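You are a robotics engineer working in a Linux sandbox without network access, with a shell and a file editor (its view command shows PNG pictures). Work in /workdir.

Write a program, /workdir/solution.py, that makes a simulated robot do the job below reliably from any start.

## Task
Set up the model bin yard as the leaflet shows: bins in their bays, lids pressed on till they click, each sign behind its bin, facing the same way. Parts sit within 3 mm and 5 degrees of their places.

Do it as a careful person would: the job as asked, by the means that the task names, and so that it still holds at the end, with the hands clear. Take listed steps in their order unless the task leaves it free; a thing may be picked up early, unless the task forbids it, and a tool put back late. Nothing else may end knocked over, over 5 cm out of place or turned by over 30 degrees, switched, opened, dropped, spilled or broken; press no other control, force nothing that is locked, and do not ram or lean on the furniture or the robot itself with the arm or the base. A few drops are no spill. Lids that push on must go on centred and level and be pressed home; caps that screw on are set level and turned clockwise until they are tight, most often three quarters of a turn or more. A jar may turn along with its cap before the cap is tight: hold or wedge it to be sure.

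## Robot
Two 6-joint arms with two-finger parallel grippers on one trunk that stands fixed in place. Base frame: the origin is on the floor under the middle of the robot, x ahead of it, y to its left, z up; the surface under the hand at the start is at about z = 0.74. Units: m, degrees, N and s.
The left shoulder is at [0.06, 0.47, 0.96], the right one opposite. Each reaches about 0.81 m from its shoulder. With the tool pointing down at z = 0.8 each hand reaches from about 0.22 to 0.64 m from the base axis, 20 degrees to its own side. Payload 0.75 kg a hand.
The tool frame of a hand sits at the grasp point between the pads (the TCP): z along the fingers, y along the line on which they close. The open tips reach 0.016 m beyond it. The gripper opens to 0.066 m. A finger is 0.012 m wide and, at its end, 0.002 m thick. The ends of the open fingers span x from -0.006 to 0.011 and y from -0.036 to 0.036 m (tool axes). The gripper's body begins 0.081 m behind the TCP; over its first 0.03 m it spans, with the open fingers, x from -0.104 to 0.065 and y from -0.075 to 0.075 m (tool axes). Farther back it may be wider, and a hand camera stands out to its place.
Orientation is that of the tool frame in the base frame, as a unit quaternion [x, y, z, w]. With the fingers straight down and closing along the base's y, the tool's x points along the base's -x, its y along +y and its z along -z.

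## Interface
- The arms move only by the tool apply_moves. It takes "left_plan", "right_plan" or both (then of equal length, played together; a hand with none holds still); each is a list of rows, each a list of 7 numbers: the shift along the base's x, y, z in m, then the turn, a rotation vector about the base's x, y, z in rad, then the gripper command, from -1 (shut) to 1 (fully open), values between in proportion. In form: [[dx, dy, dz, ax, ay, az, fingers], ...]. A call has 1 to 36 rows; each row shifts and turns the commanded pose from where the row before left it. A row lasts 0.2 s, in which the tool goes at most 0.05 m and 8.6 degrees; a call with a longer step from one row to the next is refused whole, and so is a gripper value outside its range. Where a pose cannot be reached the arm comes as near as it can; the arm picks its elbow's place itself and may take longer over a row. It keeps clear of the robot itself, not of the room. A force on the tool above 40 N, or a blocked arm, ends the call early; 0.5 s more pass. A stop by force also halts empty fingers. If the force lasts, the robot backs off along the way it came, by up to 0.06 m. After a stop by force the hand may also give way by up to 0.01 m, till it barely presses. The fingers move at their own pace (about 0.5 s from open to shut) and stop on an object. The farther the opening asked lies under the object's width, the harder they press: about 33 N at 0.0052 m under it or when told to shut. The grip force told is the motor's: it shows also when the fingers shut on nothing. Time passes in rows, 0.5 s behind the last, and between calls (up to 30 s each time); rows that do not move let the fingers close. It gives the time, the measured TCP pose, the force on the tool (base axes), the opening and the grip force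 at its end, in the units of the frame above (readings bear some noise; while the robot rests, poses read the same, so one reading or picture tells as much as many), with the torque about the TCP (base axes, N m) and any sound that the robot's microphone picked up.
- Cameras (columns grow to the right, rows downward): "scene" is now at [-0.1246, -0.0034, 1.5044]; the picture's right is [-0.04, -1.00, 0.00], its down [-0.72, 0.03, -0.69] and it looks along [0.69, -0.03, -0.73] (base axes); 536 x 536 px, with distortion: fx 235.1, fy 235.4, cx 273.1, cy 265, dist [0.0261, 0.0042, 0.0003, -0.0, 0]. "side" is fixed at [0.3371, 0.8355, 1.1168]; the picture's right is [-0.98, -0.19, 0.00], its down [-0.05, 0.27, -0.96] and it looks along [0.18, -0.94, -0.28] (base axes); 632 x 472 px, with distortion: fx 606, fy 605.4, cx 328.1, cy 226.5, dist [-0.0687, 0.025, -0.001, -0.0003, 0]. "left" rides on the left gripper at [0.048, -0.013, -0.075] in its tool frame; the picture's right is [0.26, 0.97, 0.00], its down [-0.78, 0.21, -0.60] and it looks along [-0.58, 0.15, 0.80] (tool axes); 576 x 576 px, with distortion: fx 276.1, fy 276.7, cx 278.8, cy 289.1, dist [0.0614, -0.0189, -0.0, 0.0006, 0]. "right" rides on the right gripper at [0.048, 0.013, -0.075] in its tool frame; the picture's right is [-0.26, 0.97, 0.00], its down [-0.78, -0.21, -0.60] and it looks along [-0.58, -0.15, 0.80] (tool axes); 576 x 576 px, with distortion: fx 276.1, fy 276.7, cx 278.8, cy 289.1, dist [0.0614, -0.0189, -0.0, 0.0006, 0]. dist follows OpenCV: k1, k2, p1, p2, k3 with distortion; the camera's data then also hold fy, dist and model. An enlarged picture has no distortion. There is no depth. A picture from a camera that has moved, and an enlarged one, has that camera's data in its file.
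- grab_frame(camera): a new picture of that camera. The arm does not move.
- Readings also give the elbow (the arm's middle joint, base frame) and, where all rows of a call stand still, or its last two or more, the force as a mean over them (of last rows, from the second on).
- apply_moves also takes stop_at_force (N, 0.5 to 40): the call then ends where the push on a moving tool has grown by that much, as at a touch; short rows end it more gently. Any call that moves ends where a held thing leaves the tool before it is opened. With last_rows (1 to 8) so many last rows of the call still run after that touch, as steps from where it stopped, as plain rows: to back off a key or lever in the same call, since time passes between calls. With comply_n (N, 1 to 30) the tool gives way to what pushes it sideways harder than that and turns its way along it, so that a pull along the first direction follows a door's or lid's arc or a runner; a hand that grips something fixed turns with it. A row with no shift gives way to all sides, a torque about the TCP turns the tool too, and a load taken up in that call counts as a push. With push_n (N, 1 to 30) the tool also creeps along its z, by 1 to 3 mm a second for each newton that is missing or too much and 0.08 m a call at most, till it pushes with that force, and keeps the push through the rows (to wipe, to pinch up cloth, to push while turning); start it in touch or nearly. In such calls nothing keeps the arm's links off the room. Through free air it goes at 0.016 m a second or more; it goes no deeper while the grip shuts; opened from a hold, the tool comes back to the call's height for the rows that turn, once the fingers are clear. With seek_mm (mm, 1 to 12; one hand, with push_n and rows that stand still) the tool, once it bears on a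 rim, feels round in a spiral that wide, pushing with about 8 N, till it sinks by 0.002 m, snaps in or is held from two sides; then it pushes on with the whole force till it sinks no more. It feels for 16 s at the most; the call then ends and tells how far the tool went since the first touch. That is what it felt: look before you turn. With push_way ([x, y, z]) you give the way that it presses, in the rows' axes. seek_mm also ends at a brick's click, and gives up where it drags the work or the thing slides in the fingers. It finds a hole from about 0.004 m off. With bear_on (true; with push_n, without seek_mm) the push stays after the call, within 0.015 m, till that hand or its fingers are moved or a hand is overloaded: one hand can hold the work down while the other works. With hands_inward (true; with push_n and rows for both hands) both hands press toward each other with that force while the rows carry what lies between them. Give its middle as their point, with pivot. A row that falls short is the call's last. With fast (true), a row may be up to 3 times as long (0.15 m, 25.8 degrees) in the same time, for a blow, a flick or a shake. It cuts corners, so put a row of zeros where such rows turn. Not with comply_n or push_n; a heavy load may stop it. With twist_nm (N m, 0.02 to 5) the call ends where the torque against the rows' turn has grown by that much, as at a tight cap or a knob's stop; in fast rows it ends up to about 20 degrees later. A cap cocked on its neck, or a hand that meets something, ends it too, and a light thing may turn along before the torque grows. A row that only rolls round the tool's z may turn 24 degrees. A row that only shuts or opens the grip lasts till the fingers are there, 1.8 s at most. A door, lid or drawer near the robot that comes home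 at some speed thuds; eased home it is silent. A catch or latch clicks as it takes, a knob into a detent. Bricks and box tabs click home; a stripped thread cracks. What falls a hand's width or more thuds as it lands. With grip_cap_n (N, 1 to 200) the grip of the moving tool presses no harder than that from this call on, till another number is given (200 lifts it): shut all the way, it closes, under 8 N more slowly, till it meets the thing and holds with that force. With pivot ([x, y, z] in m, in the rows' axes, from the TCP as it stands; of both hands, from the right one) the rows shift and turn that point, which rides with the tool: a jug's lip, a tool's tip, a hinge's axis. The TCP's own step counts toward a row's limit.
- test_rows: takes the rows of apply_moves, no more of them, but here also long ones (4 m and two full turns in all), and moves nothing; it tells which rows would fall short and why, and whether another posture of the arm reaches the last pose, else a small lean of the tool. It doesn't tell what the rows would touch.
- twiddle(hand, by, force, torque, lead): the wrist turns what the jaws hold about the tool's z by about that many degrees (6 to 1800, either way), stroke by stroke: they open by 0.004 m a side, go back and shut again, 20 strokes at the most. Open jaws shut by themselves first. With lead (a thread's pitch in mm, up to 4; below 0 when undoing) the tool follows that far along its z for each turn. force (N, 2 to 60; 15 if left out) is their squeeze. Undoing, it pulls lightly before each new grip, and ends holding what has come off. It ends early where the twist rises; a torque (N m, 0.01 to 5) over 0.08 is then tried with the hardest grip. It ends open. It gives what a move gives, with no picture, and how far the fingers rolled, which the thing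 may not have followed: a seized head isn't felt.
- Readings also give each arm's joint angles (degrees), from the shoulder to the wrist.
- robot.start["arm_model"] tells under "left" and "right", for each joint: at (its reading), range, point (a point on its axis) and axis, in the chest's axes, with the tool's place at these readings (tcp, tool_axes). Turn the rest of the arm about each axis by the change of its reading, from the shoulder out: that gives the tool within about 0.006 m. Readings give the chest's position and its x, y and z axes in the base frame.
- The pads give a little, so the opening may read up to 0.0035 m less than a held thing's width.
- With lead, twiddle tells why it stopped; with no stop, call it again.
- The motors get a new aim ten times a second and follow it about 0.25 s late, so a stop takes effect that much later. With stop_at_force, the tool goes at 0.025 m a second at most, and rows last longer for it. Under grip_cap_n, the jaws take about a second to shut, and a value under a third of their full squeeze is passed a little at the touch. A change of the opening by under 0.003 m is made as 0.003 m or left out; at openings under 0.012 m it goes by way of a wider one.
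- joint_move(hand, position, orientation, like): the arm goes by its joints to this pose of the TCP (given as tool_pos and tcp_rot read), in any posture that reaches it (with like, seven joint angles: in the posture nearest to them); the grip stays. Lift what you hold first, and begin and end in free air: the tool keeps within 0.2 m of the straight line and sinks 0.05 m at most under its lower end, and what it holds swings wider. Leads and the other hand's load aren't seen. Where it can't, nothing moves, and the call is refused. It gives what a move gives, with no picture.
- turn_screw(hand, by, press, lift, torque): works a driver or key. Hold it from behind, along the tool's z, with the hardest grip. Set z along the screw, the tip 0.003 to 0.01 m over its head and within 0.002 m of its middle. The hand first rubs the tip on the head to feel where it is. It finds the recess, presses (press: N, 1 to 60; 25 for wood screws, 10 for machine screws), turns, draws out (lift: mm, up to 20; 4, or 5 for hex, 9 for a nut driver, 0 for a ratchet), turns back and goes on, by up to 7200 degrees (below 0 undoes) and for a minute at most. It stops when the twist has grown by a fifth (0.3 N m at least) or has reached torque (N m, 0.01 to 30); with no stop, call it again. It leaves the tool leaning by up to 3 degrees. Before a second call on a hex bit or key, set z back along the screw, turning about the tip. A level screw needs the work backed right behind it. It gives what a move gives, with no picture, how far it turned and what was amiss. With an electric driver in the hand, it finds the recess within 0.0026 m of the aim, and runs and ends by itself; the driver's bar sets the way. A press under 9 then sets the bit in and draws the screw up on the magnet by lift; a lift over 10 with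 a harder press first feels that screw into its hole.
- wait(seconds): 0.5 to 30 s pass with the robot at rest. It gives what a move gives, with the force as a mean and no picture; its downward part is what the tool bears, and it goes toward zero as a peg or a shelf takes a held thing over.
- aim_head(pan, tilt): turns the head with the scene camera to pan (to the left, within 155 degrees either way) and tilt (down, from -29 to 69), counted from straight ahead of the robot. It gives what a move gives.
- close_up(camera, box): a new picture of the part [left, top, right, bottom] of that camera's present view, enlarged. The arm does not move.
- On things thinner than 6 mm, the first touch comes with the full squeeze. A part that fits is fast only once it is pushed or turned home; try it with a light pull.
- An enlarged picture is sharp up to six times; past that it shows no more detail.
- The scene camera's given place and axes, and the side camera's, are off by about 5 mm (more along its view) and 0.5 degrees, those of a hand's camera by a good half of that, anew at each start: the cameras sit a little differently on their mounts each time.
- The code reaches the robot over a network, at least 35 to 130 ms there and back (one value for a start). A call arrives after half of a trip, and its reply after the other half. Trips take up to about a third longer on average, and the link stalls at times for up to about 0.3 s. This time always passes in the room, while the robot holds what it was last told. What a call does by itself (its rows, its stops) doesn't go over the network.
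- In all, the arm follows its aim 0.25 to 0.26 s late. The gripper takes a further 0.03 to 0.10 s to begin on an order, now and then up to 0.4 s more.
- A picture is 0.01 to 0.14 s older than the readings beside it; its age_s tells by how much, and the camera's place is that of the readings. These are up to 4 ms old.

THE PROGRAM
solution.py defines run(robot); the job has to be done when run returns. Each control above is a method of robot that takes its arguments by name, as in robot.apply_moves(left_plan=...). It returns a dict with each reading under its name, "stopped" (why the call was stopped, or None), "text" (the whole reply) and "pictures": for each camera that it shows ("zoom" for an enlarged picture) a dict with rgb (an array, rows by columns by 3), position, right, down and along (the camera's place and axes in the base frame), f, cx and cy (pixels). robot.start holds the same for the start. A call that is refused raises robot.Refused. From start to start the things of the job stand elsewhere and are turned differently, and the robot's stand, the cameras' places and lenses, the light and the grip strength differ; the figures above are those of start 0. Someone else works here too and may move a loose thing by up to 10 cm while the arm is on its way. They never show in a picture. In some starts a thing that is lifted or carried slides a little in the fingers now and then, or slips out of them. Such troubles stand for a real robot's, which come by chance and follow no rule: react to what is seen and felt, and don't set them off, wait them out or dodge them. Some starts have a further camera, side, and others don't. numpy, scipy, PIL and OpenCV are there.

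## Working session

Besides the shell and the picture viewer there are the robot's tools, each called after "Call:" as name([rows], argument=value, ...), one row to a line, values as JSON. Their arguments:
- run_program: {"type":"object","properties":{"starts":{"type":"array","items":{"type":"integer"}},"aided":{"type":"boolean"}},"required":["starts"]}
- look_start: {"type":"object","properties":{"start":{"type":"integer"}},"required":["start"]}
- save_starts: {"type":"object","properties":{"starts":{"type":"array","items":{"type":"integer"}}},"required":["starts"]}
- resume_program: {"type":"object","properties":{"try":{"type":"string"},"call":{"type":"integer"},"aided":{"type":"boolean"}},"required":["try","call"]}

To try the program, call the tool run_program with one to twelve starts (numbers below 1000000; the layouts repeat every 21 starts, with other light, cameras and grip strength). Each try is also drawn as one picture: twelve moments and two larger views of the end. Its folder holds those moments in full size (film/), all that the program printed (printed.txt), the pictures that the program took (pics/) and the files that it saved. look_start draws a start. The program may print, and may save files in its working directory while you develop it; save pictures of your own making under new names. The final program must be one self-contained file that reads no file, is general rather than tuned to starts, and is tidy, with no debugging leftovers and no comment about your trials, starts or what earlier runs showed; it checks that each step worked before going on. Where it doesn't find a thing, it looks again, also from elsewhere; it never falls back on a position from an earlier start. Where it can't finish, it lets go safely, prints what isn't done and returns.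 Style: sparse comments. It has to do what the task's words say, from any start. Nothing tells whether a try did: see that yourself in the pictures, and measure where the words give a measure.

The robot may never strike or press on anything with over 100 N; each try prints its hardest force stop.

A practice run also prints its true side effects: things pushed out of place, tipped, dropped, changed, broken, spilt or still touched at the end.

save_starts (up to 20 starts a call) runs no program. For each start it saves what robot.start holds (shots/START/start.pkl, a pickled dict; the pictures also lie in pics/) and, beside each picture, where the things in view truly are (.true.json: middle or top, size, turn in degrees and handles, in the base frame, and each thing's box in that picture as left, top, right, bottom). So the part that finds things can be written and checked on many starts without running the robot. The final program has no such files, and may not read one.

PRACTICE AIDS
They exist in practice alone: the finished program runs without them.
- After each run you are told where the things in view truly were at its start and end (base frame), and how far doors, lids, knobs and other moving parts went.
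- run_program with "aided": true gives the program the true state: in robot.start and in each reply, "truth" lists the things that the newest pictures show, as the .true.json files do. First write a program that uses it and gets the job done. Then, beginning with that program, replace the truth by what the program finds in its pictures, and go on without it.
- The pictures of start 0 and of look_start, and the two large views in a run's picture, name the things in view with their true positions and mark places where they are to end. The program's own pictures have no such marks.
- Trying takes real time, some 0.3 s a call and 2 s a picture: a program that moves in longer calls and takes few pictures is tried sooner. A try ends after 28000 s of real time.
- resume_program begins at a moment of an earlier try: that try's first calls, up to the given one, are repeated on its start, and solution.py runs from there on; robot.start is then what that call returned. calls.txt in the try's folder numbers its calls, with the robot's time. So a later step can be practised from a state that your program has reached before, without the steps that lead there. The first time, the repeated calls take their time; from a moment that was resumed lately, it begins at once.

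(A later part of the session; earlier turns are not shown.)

```bash
cd /workdir; cat > /tmp/a.py <<'E'
import pickle,json,glob,numpy as np
for i in range(40):
    T={}
    for f in glob.glob(f'shots/{i}/pics/*.true.json'):
        for t in json.load(open(f))['things']: T[t['name']]=t
    s=pickle.load(open(f'shots/{i}/start.pkl','rb'))
    def g(n):
        if n not in T: return '-'
        t=T[n]; return '%.3f,%.3f,%4d'%(t['centre'][0],t['centre'][1],t['yaw'])
    print(i,len(s['pictures']),'base',g('bin yard base'),'| binb',g('model bin board'),'| lidb',g('lid and sign board'),'|',[n for n in T if not any(k in n for k in ('bin','sign'))], T['bin yard base']['foot_top_z'],s['head pan, tilt'])
E
python3 /tmp/a.py
python3 - <<'E'
from PIL import Image
for k in range(3):
    W=Image.new('RGB',(536*3,300*3))
    for j in range(7):
        i=k*7+j
        im=Image.open(f'/workdir/shots/{i}/pics/000_scene.png').crop((134,165,402+20,165+170)).resize((536,300),Image.LANCZOS)
        W.paste(im,((j%3)*536,(j//3)*300))
    W.save(f'/tmp/m{k}.png')
E
```

```text
0 4 base 0.506,-0.038,   4 | binb 0.566,0.270, -98 | lidb 0.574,-0.339, -93 | [] [0.74, 0.78] [-2.4, 46.5]
1 4 base 0.558,-0.085, -87 | binb - | lidb 0.585,-0.402, -90 | ['green two-by-four brick', 'blue two-by-two brick'] [0.74, 0.78] [-9.6, 40.0]
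2 4 base 0.499,0.061, -32 | binb 0.568,0.362, -77 | lidb 0.583,-0.242, -90 | [] [0.74, 0.78] [8.5, 44.0]
3 4 base 0.602,-0.091, -93 | binb 0.584,0.248, -89 | lidb 0.584,-0.399, -90 | [] [0.74, 0.78] [-3.5, 54.2]
4 4 base 0.558,-0.040,  57 | binb 0.586,0.298, -83 | lidb - | [] [0.74, 0.78] [-4.3, 56.4]
5 4 base 0.499,-0.047, -49 | binb 0.581,0.284, -89 | lidb 0.585,-0.352, -90 | [] [0.74, 0.78] [-2.2, 56.1]
6 4 base 0.522,-0.011,-160 | binb - | lidb 0.570,-0.338, -93 | [] [0.74, 0.78] [0.5, 40.2]
7 4 base 0.501,-0.001, 161 | binb - | lidb - | [] [0.74, 0.78] [-4.3, 42.0]
8 4 base 0.529,-0.143,  20 | binb - | lidb - | ['green two-by-four brick', 'blue two-by-two brick', 'black two-by-four building plate'] [0.74, 0.78] [-3.9, 38.1]
9 4 base 0.568,-0.036, -88 | binb - | lidb - | ['green two-by-four brick', 'blue two-by-two brick', 'black two-by-four building plate'] [0.74, 0.78] [-0.2, 36.4]
10 4 base 0.608,-0.088,-101 | binb 0.568,0.247, -82 | lidb 0.585,-0.402, -90 | [] [0.74, 0.78] [-8.3, 52.5]
11 4 base 0.518,-0.029, -21 | binb 0.580,0.275, -80 | lidb 0.585,-0.352, -90 | ['orange t-shirt'] [0.74, 0.78] [-2.6, 48.2]
12 4 base 0.493,-0.067,-163 | binb 0.601,0.287, -95 | lidb 0.585,-0.352, -90 | ['orange t-shirt'] [0.74, 0.78] [-4.7, 45.4]
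13 4 base 0.512,0.038,  -5 | binb 0.573,0.275, -81 | lidb - | [] [0.74, 0.78] [-4.9, 57.5]
14 4 base 0.508,-0.114, 160 | binb - | lidb 0.584,-0.387, -88 | [] [0.74, 0.78] [-3.6, 40.9]
15 4 base 0.515,-0.037, -99 | binb - | lidb - | ['green two-by-four brick', 'blue two-by-two brick', 'black two-by-four building plate'] [0.74, 0.78] [-3.9, 47.6]
16 4 base 0.528,0.046,-168 | binb - | lidb 0.585,-0.252, -90 | [] [0.74, 0.78] [5.8, 38.8]
17 4 base 0.521,-0.055,  -8 | binb 0.566,0.282, -78 | lidb - | [] [0.74, 0.78] [-3.7, 44.8]
18 4 base 0.559,0.053, -81 | binb 0.577,0.383, -79 | lidb - | [] [0.74, 0.78] [7.3, 43.8]
19 4 base 0.574,-0.051, -90 | binb - | lidb - | ['green two-by-four brick', 'blue two-by-two brick', 'black two-by-four building plate'] [0.74, 0.78] [0.3, 49.0]
20 4 base 0.593,-0.043, -95 | binb 0.570,0.272, -85 | lidb 0.585,-0.352, -90 | [] [0.74, 0.78] [-9.8, 50.7]
21 4 base 0.506,-0.038,   4 | binb 0.566,0.270, -98 | lidb 0.574,-0.339, -93 | [] [0.74, 0.78] [-5.1, 55.2]
22 4 base 0.558,-0.085, -87 | binb 0.591,0.241, -96 | lidb 0.585,-0.402, -90 | [] [0.74, 0.78] [-5.7, 44.8]
23 4 base 0.499,0.060, -32 | binb 0.568,0.362, -77 | lidb - | [] [0.74, 0.78] [6.3, 49.9]
24 4 base 0.602,-0.091, -93 | binb - | lidb 0.584,-0.399, -90 | [] [0.74, 0.78] [-5.3, 36.9]
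25 4 base 0.558,-0.040,  57 | binb 0.586,0.298, -83 | lidb 0.585,-0.352, -90 | [] [0.74, 0.78] [-1.1, 39.2]
26 4 base 0.499,-0.047, -49 | binb 0.581,0.284, -89 | lidb 0.585,-0.352, -90 | [] [0.74, 0.78] [-0.5, 46.2]
27 4 base 0.522,-0.011,-160 | binb 0.593,0.288, -91 | lidb 0.570,-0.338, -93 | [] [0.74, 0.78] [5.7, 46.0]
28 4 base 0.501,-0.001, 161 | binb 0.585,0.282, -97 | lidb 0.585,-0.352, -90 | [] [0.74, 0.78] [-1.0, 50.0]
29 4 base 0.529,-0.143,  20 | binb 0.596,0.177, -98 | lidb - | [] [0.74, 0.78] [-10.0, 42.2]
30 4 base 0.568,-0.036, -88 | binb 0.588,0.267, -88 | lidb 0.585,-0.352, -90 | [] [0.74, 0.78] [-5.9, 54.1]
31 4 base 0.608,-0.088,-101 | binb 0.568,0.247, -82 | lidb 0.585,-0.402, -90 | [] [0.74, 0.78] [-8.3, 46.5]
32 4 base 0.518,-0.029, -21 | binb 0.580,0.275, -80 | lidb 0.585,-0.352, -90 | [] [0.74, 0.78] [-1.8, 43.8]
33 4 base 0.493,-0.067,-163 | binb - | lidb 0.585,-0.352, -90 | [] [0.74, 0.78] [0.4, 50.7]
34 4 base 0.512,0.038,  -5 | binb - | lidb - | ['green two-by-four brick', 'blue two-by-two brick', 'black two-by-four building plate'] [0.74, 0.78] [-4.0, 41.2]
35 4 base 0.508,-0.114, 160 | binb 0.586,0.223, -86 | lidb 0.584,-0.387, -88 | [] [0.74, 0.78] [-7.0, 48.7]
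36 4 base 0.515,-0.037, -99 | binb 0.592,0.281, -89 | lidb 0.585,-0.352, -90 | [] [0.74, 0.78] [-1.2, 49.9]
37 4 base 0.528,0.046,-168 | binb - | lidb - | [] [0.74, 0.78] [2.3, 54.9]
38 4 base 0.521,-0.055,  -8 | binb - | lidb 0.585,-0.352, -90 | ['orange t-shirt'] [0.74, 0.78] [0.0, 40.2]
39 4 base 0.559,0.053, -81 | binb - | lidb - | [] [0.74, 0.78] [8.7, 54.5]
```

View /tmp/m0.png

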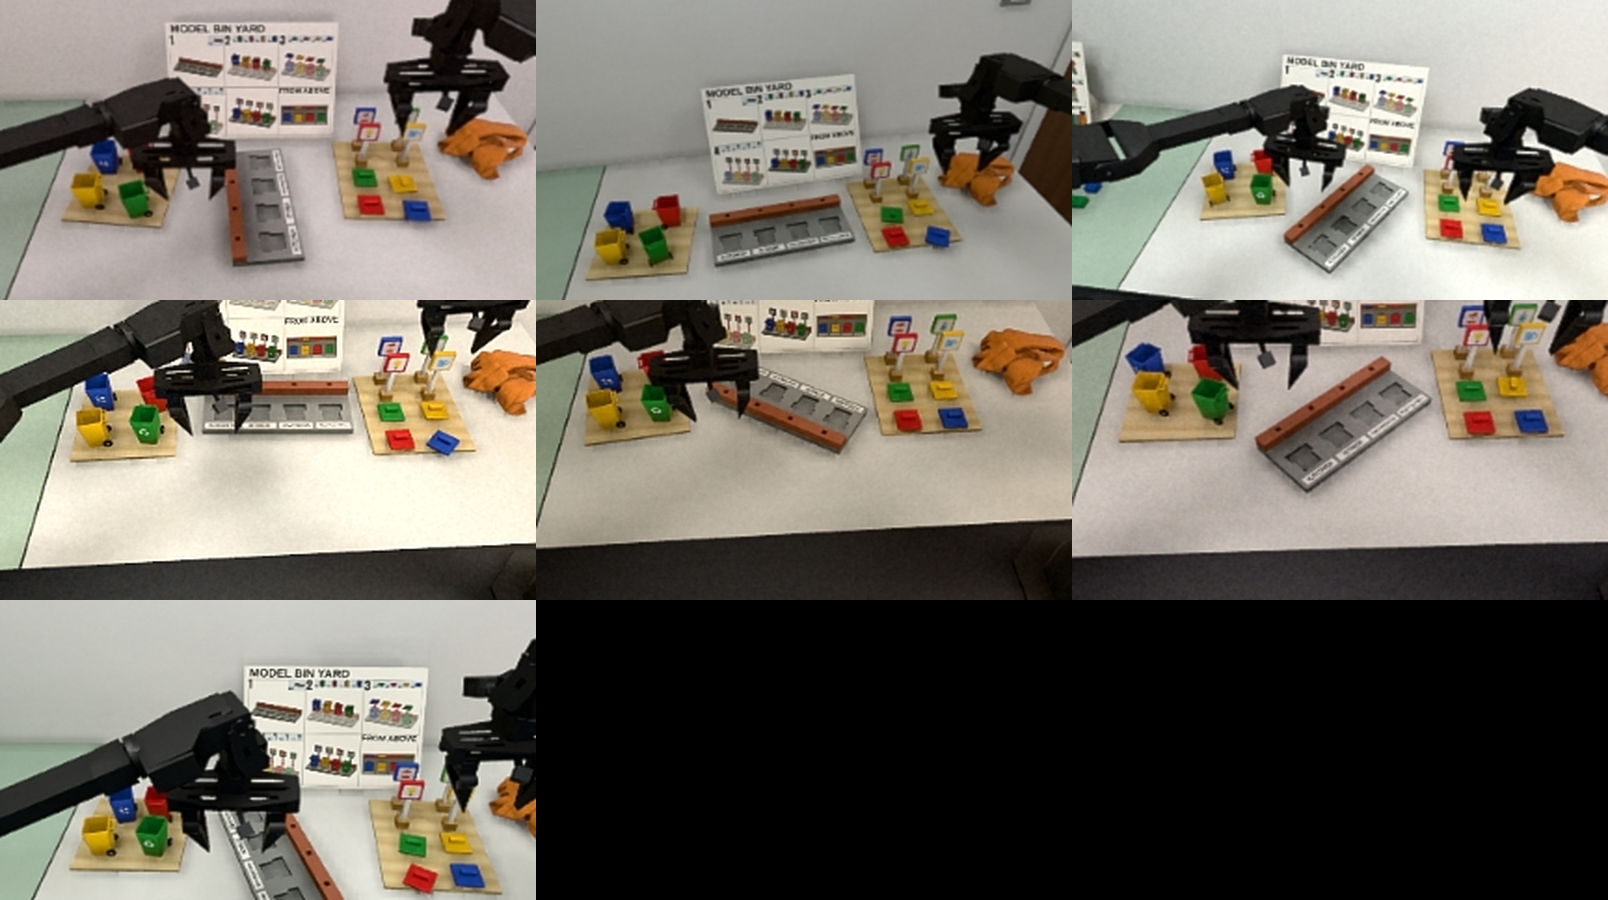

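```bash
cd /workdir; cat > solution.py <<'E'
import numpy as np, os, sys
def run(robot):
    print(os.getcwd(), os.listdir('.'), sys.path, os.path.exists('/workdir/shots'))
    s=robot.start
    print(s.get('truth'))
    r=robot.close_up(camera='scene',box=[225,195,325,295])
    print(r['text'])
    for b in ([230,205,275,250],[270,205,320,255],[230,235,280,285],[270,235,320,285],[150,260,240,335],[225,260,325,330],[310,230,390,320]):
        r=robot.close_up(camera='scene',box=b)
    print({k:(v if k!='rgb' else v.shape) for k,v in r['pictures']['zoom'].items()})
    r=robot.apply_moves(left_plan=[[0,0,0,0,0,0,1]])
    print(r['text']); print(r.keys(), r['pictures'].keys())
    r=robot.grab_frame(camera='left')
    print(r['text']); print(r.keys(), r['pictures'].keys())
    r=robot.wait(seconds=0.5)
    print(r['text']); print(r.keys(), r['pictures'].keys())
    r=robot.test_rows(left_plan=[[0.3,-0.6,-0.2,0,0,0,1]])
    print(r['text']); print(r.keys())
    r=robot.test_rows(left_plan=[[0.6,-0.6,-0.2,0,0,0,1]])
    print(r['text']); print(r.keys())
E
```

```text
(no output)
```

Call:
run_program(starts=[1], aided=true)

```text
start 1: the program ran to its end; ended at 3 s after 13 calls; force stops 0; side effects: none; picture: runs/003_start1/film.png
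truly, at the start (base frame, m): bin yard base middle [0.558, -0.085, 0.76], turned -87.0 degrees; blue model bin middle [0.634, 0.297, 0.786], turned 83.0 degrees; apple core sign middle [0.69, -0.352, 0.815], turned -90.0 degrees; yellow model bin middle [0.542, 0.297, 0.786], turned -176.0 degrees; cracked cup sign middle [0.63, -0.452, 0.815], turned -90.0 degrees; red model bin middle [0.64, 0.184, 0.786], turned -1.0 degrees; light bulb sign middle [0.63, -0.352, 0.815], turned -90.0 degrees; green model bin middle [0.525, 0.204, 0.786], turned 110.0 degrees; bottle sign middle [0.69, -0.452, 0.815], turned -90.0 degrees; blue bin lid middle [0.469, -0.452, 0.76], turned -120.0 degrees; yellow bin lid middle [0.573, -0.452, 0.76], turned -90.0 degrees; red bin lid middle [0.486, -0.352, 0.76], turned -90.0 degrees; green bin lid middle [0.56, -0.371, 0.76], turned -17.0 degrees; green two-by-four brick middle [0.451, 0.65, 0.752], turned 91.0 degrees; blue two-by-two brick middle [0.511, 0.633, 0.752], turned -92.0 degrees; lid and sign board middle [0.585, -0.402, 0.755], turned -90.0 degrees
truly, at the end (base frame, m): bin yard base middle [0.558, -0.085, 0.76], turned -87.0 degrees; blue model bin middle [0.634, 0.297, 0.786], turned 83.0 degrees; apple core sign middle [0.69, -0.352, 0.815], turned -90.0 degrees; yellow model bin middle [0.542, 0.297, 0.786], turned -176.0 degrees; cracked cup sign middle [0.63, -0.452, 0.815], turned -90.0 degrees; red model bin middle [0.64, 0.184, 0.786], turned -1.0 degrees; light bulb sign middle [0.63, -0.352, 0.815], turned -90.0 degrees; green model bin middle [0.525, 0.204, 0.786], turned 110.0 degrees; bottle sign middle [0.69, -0.452, 0.815], turned -90.0 degrees; blue bin lid middle [0.469, -0.452, 0.76],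 turned -120.0 degrees; yellow bin lid middle [0.573, -0.452, 0.76], turned -90.0 degrees; red bin lid middle [0.486, -0.352, 0.76], turned -90.0 degrees; green bin lid middle [0.56, -0.371, 0.76], turned -17.0 degrees; green two-by-four brick middle [0.451, 0.65, 0.752], turned 91.0 degrees; blue two-by-two brick middle [0.511, 0.633, 0.752], turned -92.0 degrees; lid and sign board middle [0.585, -0.402, 0.755], turned -90.0 degrees
joints allow a turn about the tool's z of: [150.0, -200.0]
chest position: [0.0, 0.0, 0.9601]
chest axes: [[1.0, 0.0, 0.0], [0.0, 1.0, 0.0], [0.0, 0.0, 1.0]]
head pan, tilt: [-9.6, 40.0]
dict_keys(['stopped', 'text', 't', 'left_tool_pos', 'left_tcp_rot', 'left_ft_force', 'left_mean force', 'left_ft_torque', 'left_gripper_width', 'left_grip_force', 'left_joint angles', 'left_elbow', 'right_tool_pos', 'right_tcp_rot', 'right_ft_force', 'right_mean force', 'right_ft_torque', 'right_gripper_width', 'right_grip_force', 'right_joint angles', 'right_elbow', "left joints allow a turn about the tool's z of", 'chest position', 'chest axes', 'head pan, tilt', 'truth', 'pictures']) dict_keys([])
taken
dict_keys(['stopped', 'text', 'taken', 'truth', 'pictures']) dict_keys(['left'])
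t: 3.0
left_tool_pos: [0.3867, 0.6272, 1.0267]
left_tcp_rot: [-0.001, 1.0, -0.005, -0.012]
left_ft_force: [0.4, -0.8, 0.0]
left_mean force: [0.46, 0.01, 0.48]
left_ft_torque: [0.02, 0.12, 0.0]
left_gripper_width: 0.0661
left_grip_force: 0.1
left_joint angles: [-25.7, 2.0, 0.0, 94.0, -0.1, 85.6, -25.6]
left_elbow: [0.1229, 0.5, 1.2581]
right_tool_pos: [0.4148, -0.4133, 1.0333]
right_tcp_rot: [-0.001, 1.0, -0.002, -0.007]
right_ft_force: [0.9, 1.0, 0.4]
right_mean force: [1.41, 0.53, 0.41]
right_ft_torque: [-0.08, 0.03, 0.0]
right_gripper_width: 0.0661
right_grip_force: 0.1
right_joint angles: [9.1, 0.7, 0.0, 94.4, 0.0, 85.8, 9.0]
right_elbow: [0.1219, -0.4602, 1.2591]
chest position: [0.0, 0.0, 0.9601]
chest axes: [[1.0, 0.0, 0.0], [0.0, 1.0, 0.0], [0.0, 0.0, 1.0]]
head pan, tilt: [-9.6, 40.0]
dict_keys(['stopped', 'text', 't', 'left_tool_pos', 'left_tcp_rot', 'left_ft_force', 'left_mean force', 'left_ft_torque', 'left_gripper_width', 'left_grip_force', 'left_joint angles', 'left_elbow', 'right_tool_pos', 'right_tcp_rot', 'right_ft_force', 'right_mean force', 'right_ft_torque', 'right_gripper_width', 'right_grip_force', 'right_joint angles', 'right_elbow', 'chest position', 'chest axes', 'head pan, tilt', 'truth', 'pictures']) dict_keys([])
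left hand would fall short: row 1 (row 1: the arm is stretched; short by 0.223 m and 0.0 degrees; no clear posture reaches the last pose from here)
dict_keys(['stopped', 'text', 'left hand would fall short', 'truth', 'pictures'])
left hand would fall short: row 1 (row 1: the arm is stretched; short by 0.522 m and 0.0 degrees; no clear posture reaches the last pose from here)
dict_keys(['stopped', 'text', 'left hand would fall short', 'truth', 'pictures'])
```

```bash
cd /workdir; ls -R runs/003_start1; cat runs/003_start1/calls.txt; head -c 6000 runs/003_start1/printed.txt
```

```text
runs/003_start1:
calls.txt
film
film.png
pics
printed.txt
solution.py

runs/003_start1/film:
00_0s.png
01_0s.png
02_0s.png
03_0s.png
04_0s.png
05_0s.png
06_3s.png
07_3s.png
08_3s.png
09_3s.png
10_3s.png
11_3s.png

runs/003_start1/pics:
000_left.json
000_left.png
000_right.json
000_right.png
000_scene.json
000_scene.png
000_side.json
000_side.png
001_zoom.json
001_zoom.png
002_zoom.json
002_zoom.png
003_zoom.json
003_zoom.png
004_zoom.json
004_zoom.png
005_zoom.json
005_zoom.png
006_zoom.json
006_zoom.png
007_zoom.json
007_zoom.png
008_zoom.json
008_zoom.png
010_left.json
010_left.png
1 0.1 s close_up
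2 0.2 s close_up
3 0.3 s close_up
4 0.5 s close_up
5 0.6 s close_up
6 0.7 s close_up
7 0.8 s close_up
8 0.9 s close_up
9 1.8 s apply_moves
10 1.9 s grab_frame
11 3.0 s wait
12 3.2 s test_rows
13 3.4 s test_rows
[{'name': 'bin yard base', 'centre': [0.558, -0.085, 0.76], 'size': [0.336, 0.144, 0.04], 'yaw': -87.0, 'tilt': 0, 'foot_top_z': [0.74, 0.78]}, {'name': 'blue model bin', 'centre': [0.634, 0.297, 0.786], 'size': [0.052, 0.06, 0.076], 'yaw': 83.0, 'tilt': 0, 'foot_top_z': [0.748, 0.824]}, {'name': 'apple core sign', 'centre': [0.69, -0.352, 0.815], 'size': [0.046, 0.012, 0.13], 'yaw': -90.0, 'tilt': 0, 'foot_top_z': [0.75, 0.88]}, {'name': 'yellow model bin', 'centre': [0.542, 0.297, 0.786], 'size': [0.052, 0.06, 0.076], 'yaw': -176.0, 'tilt': 0, 'foot_top_z': [0.748, 0.824]}, {'name': 'cracked cup sign', 'centre': [0.63, -0.452, 0.815], 'size': [0.046, 0.012, 0.13], 'yaw': -90.0, 'tilt': 0, 'foot_top_z': [0.75, 0.88]}, {'name': 'red model bin', 'centre': [0.64, 0.184, 0.786], 'size': [0.052, 0.06, 0.076], 'yaw': -1.0, 'tilt': 0, 'foot_top_z': [0.748, 0.824]}, {'name': 'light bulb sign', 'centre': [0.63, -0.352, 0.815], 'size': [0.046, 0.012, 0.13], 'yaw': -90.0, 'tilt': 0, 'foot_top_z': [0.75, 0.88]}, {'name': 'green model bin', 'centre': [0.525, 0.204, 0.786], 'size': [0.052, 0.06, 0.076], 'yaw': 110.0, 'tilt': 0, 'foot_top_z': [0.748, 0.824]}, {'name': 'bottle sign', 'centre': [0.69, -0.452, 0.815], 'size': [0.046, 0.012, 0.13], 'yaw': -90.0, 'tilt': 0, 'foot_top_z': [0.75, 0.88]}, {'name': 'blue bin lid', 'centre': [0.469, -0.452, 0.76], 'size': [0.053, 0.055, 0.024], 'yaw': -120.0, 'tilt': 0, 'foot_top_z': [0.748, 0.772]}, {'name': 'yellow bin lid', 'centre': [0.573, -0.452, 0.76], 'size': [0.053, 0.055, 0.024], 'yaw': -90.0, 'tilt': 0, 'foot_top_z': [0.748, 0.772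]}, {'name': 'red bin lid', 'centre': [0.486, -0.352, 0.76], 'size': [0.053, 0.055, 0.024], 'yaw': -90.0, 'tilt': 0, 'foot_top_z': [0.748, 0.772]}, {'name': 'green bin lid', 'centre': [0.56, -0.371, 0.76], 'size': [0.053, 0.055, 0.024], 'yaw': -17.0, 'tilt': 0, 'foot_top_z': [0.748, 0.772]}, {'name': 'green two-by-four brick', 'centre': [0.451, 0.65, 0.752], 'size': [0.064, 0.032, 0.023], 'yaw': 91.0, 'tilt': 0, 'foot_top_z': [0.74, 0.763]}, {'name': 'blue two-by-two brick', 'centre': [0.511, 0.633, 0.752], 'size': [0.032, 0.032, 0.023], 'yaw': -92.0, 'tilt': 0, 'foot_top_z': [0.74, 0.763]}, {'name': 'lid and sign board', 'centre': [0.585, -0.402, 0.755], 'size': [0.22, 0.26, 0.03], 'yaw': -90.0, 'tilt': 0, 'foot_top_z': [0.74, 0.77]}]
5.37 times; it has an f, cx and cy of its own
{'position': array([-0.1205, -0.0145,  1.514 ]), 'right': array([-0.1659, -0.9861,  0.    ]), 'down': array([-0.6338,  0.1066, -0.7661]), 'along': array([ 0.7555, -0.1271, -0.6427]), 'f': 1311.2, 'cx': -188.3, 'cy': 208.5, 'age_s': 0.028, 'rgb': (536, 536, 3)}
t: 1.8
left_tool_pos: [0.3866, 0.6272, 1.0267]
left_tcp_rot: [-0.001, 1.0, -0.005, -0.012]
left_ft_force: [0.4, -0.4, 0.2]
left_mean force: [0.64, -0.14, 0.39]
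left_ft_torque: [0.01, 0.13, 0.01]
left_gripper_width: 0.0661
left_grip_force: 0.1
left_joint angles: [-25.6, 2.0, 0.0, 94.0, -0.1, 85.6, -25.6]
left_elbow: [0.1229, 0.5, 1.2581]
right_tool_pos: [0.4148, -0.4132, 1.0333]
right_tcp_rot: [-0.001, 1.0, -0.002, -0.007]
right_ft_force: [0.9, 0.3, 1.2]
right_mean force: [1.3, 0.77, 0.37]
right_ft_torque: [-0.12, 0.09, 0.01]
right_gripper_width: 0.0661
right_grip_force: 0.1
right_joint angles: [9.1, 0.7, 0.0, 94.4, 0.0, 85.8, 9.0]
right_elbow: [0.1219, -0.4602, 1.2591]
left joints allow a turn about the tool's z of: [150.0, -200.0]
chest position: [0.0, 0.0, 0.9601]
chest axes: [[1.0, 0.0, 0.0], [0.0, 1.0, 0.0], [0.0, 0.0, 1.0]]
head pan, tilt: [-9.6, 40.0]
dict_keys(['stopped', 'text', 't', 'left_tool_pos', 'left_tcp_rot', 'left_ft_force', 'left_mean force', 'left_ft_torque', 'left_gripper_width', 'left_grip_force', 'left_joint angles', 'left_elbow', 'right_tool_pos', 'right_tcp_rot', 'right_ft_force', 'right_mean force', 'right_ft_torque', 'right_gripper_width', 'right_grip_force', 'right_joint angles', 'right_elbow', "left joints allow a turn about the tool's z of", 'chest position', 'chest axes', 'head pan, tilt', 'truth', 'pictures']) dict_keys([])
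taken
dict_keys(['stopped', 'text', 'taken', 'truth', 'pictures']) dict_keys(['left'])
t: 3.0
left_tool_pos: [0.3867, 0.6272, 1.0267]
left_tcp_rot: [-0.001, 1.0, -0.005, -0.012]
left_ft_force: [0.4, -0.8, 0.0]
left_mean force: [0.46, 0.01, 0.48]
left_ft_torque: [0.02, 0.12, 0.0]
left_gripper_width: 0.0661
left_grip_force: 0.1
left_joint angles: [-25.7, 2.0, 0.0, 94.0, -0.1, 85.6, -25.6]
left_elbow: [0.1229, 0.5, 1.2581]
right_tool_pos: [0.4148, -0.4133, 1.0333]
right_tcp_rot: [-0.001, 1.0, -0.002, -0.007]
right_ft_force: [0.9, 1.0, 0.4]
right_mean force: [1.41, 0.53, 0.41]
right_ft_torque: [-0.08, 0.03, 0.0]
right_gripper_width: 0.0661
right_grip_force: 0.1
right_joint angles: [9.1, 0.7, 0.0, 94.4, 0.0, 85.8, 9.0]
right_elbow: [0.1219, -0.4602, 1.2591]
chest position: [0.0, 0.0, 0.9601]
chest axes: [[1.0, 0.0, 0.0], [0.0, 1.0, 0.0], [0.0, 0.0, 1.0]]
head pan, tilt: [-9.6, 40.0]
dict_keys(['stopped', 'text', 't', 'left_tool_pos', 'left_tcp_rot', 'left_ft_force', 'left_mean force', 'left_ft_torque', 'left_gripper_width', 'left_grip_force', 'left_joint angles', 'left_elbow', 'right_tool_pos', 'right_tcp_rot', 'right_ft_force', 'right_mean force', 'right_ft_torque', 'right_gripper_width', 'right_grip_force', 'right_joint angles', 'right_elbow', 'chest position', 'chest axes', 'head pan, tilt', 'truth', 'pictures']) dict_keys([])
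left hand would fall short: row 1 (row 1: the arm is stretched; short by 0.223 m and 0.0 degrees; no clear posture reaches the last pose from here)
dict_keys(['st
```

```bash
cd /workdir; cat > mont.py <<'E'
import sys
from PIL import Image, ImageDraw
def mont(files,out,cols=3,size=None,label=True):
    ims=[Image.open(f).convert('RGB') for f in files]
    if size: ims=[i.resize((size,int(size*i.height/i.width)),Image.LANCZOS) for i in ims]
    w=max(i.width for i in ims);h=max(i.height for i in ims)
    rows=(len(ims)+cols-1)//cols
    W=Image.new('RGB',(w*cols,h*rows))
    for j,im in enumerate(ims):
        if label: ImageDraw.Draw(im).text((3,3),files[j].split('/')[-1],fill=(255,0,255))
        W.paste(im,((j%cols)*w,(j//cols)*h))
    W.save(out)
if __name__=='__main__':
    mont(sys.argv[4:],sys.argv[1],int(sys.argv[2]),int(sys.argv[3]) or None)
E
python3 mont.py /tmp/m.png 3 0 runs/003_start1/pics/00[1-8]_zoom.png
```

```text
(no output)
```

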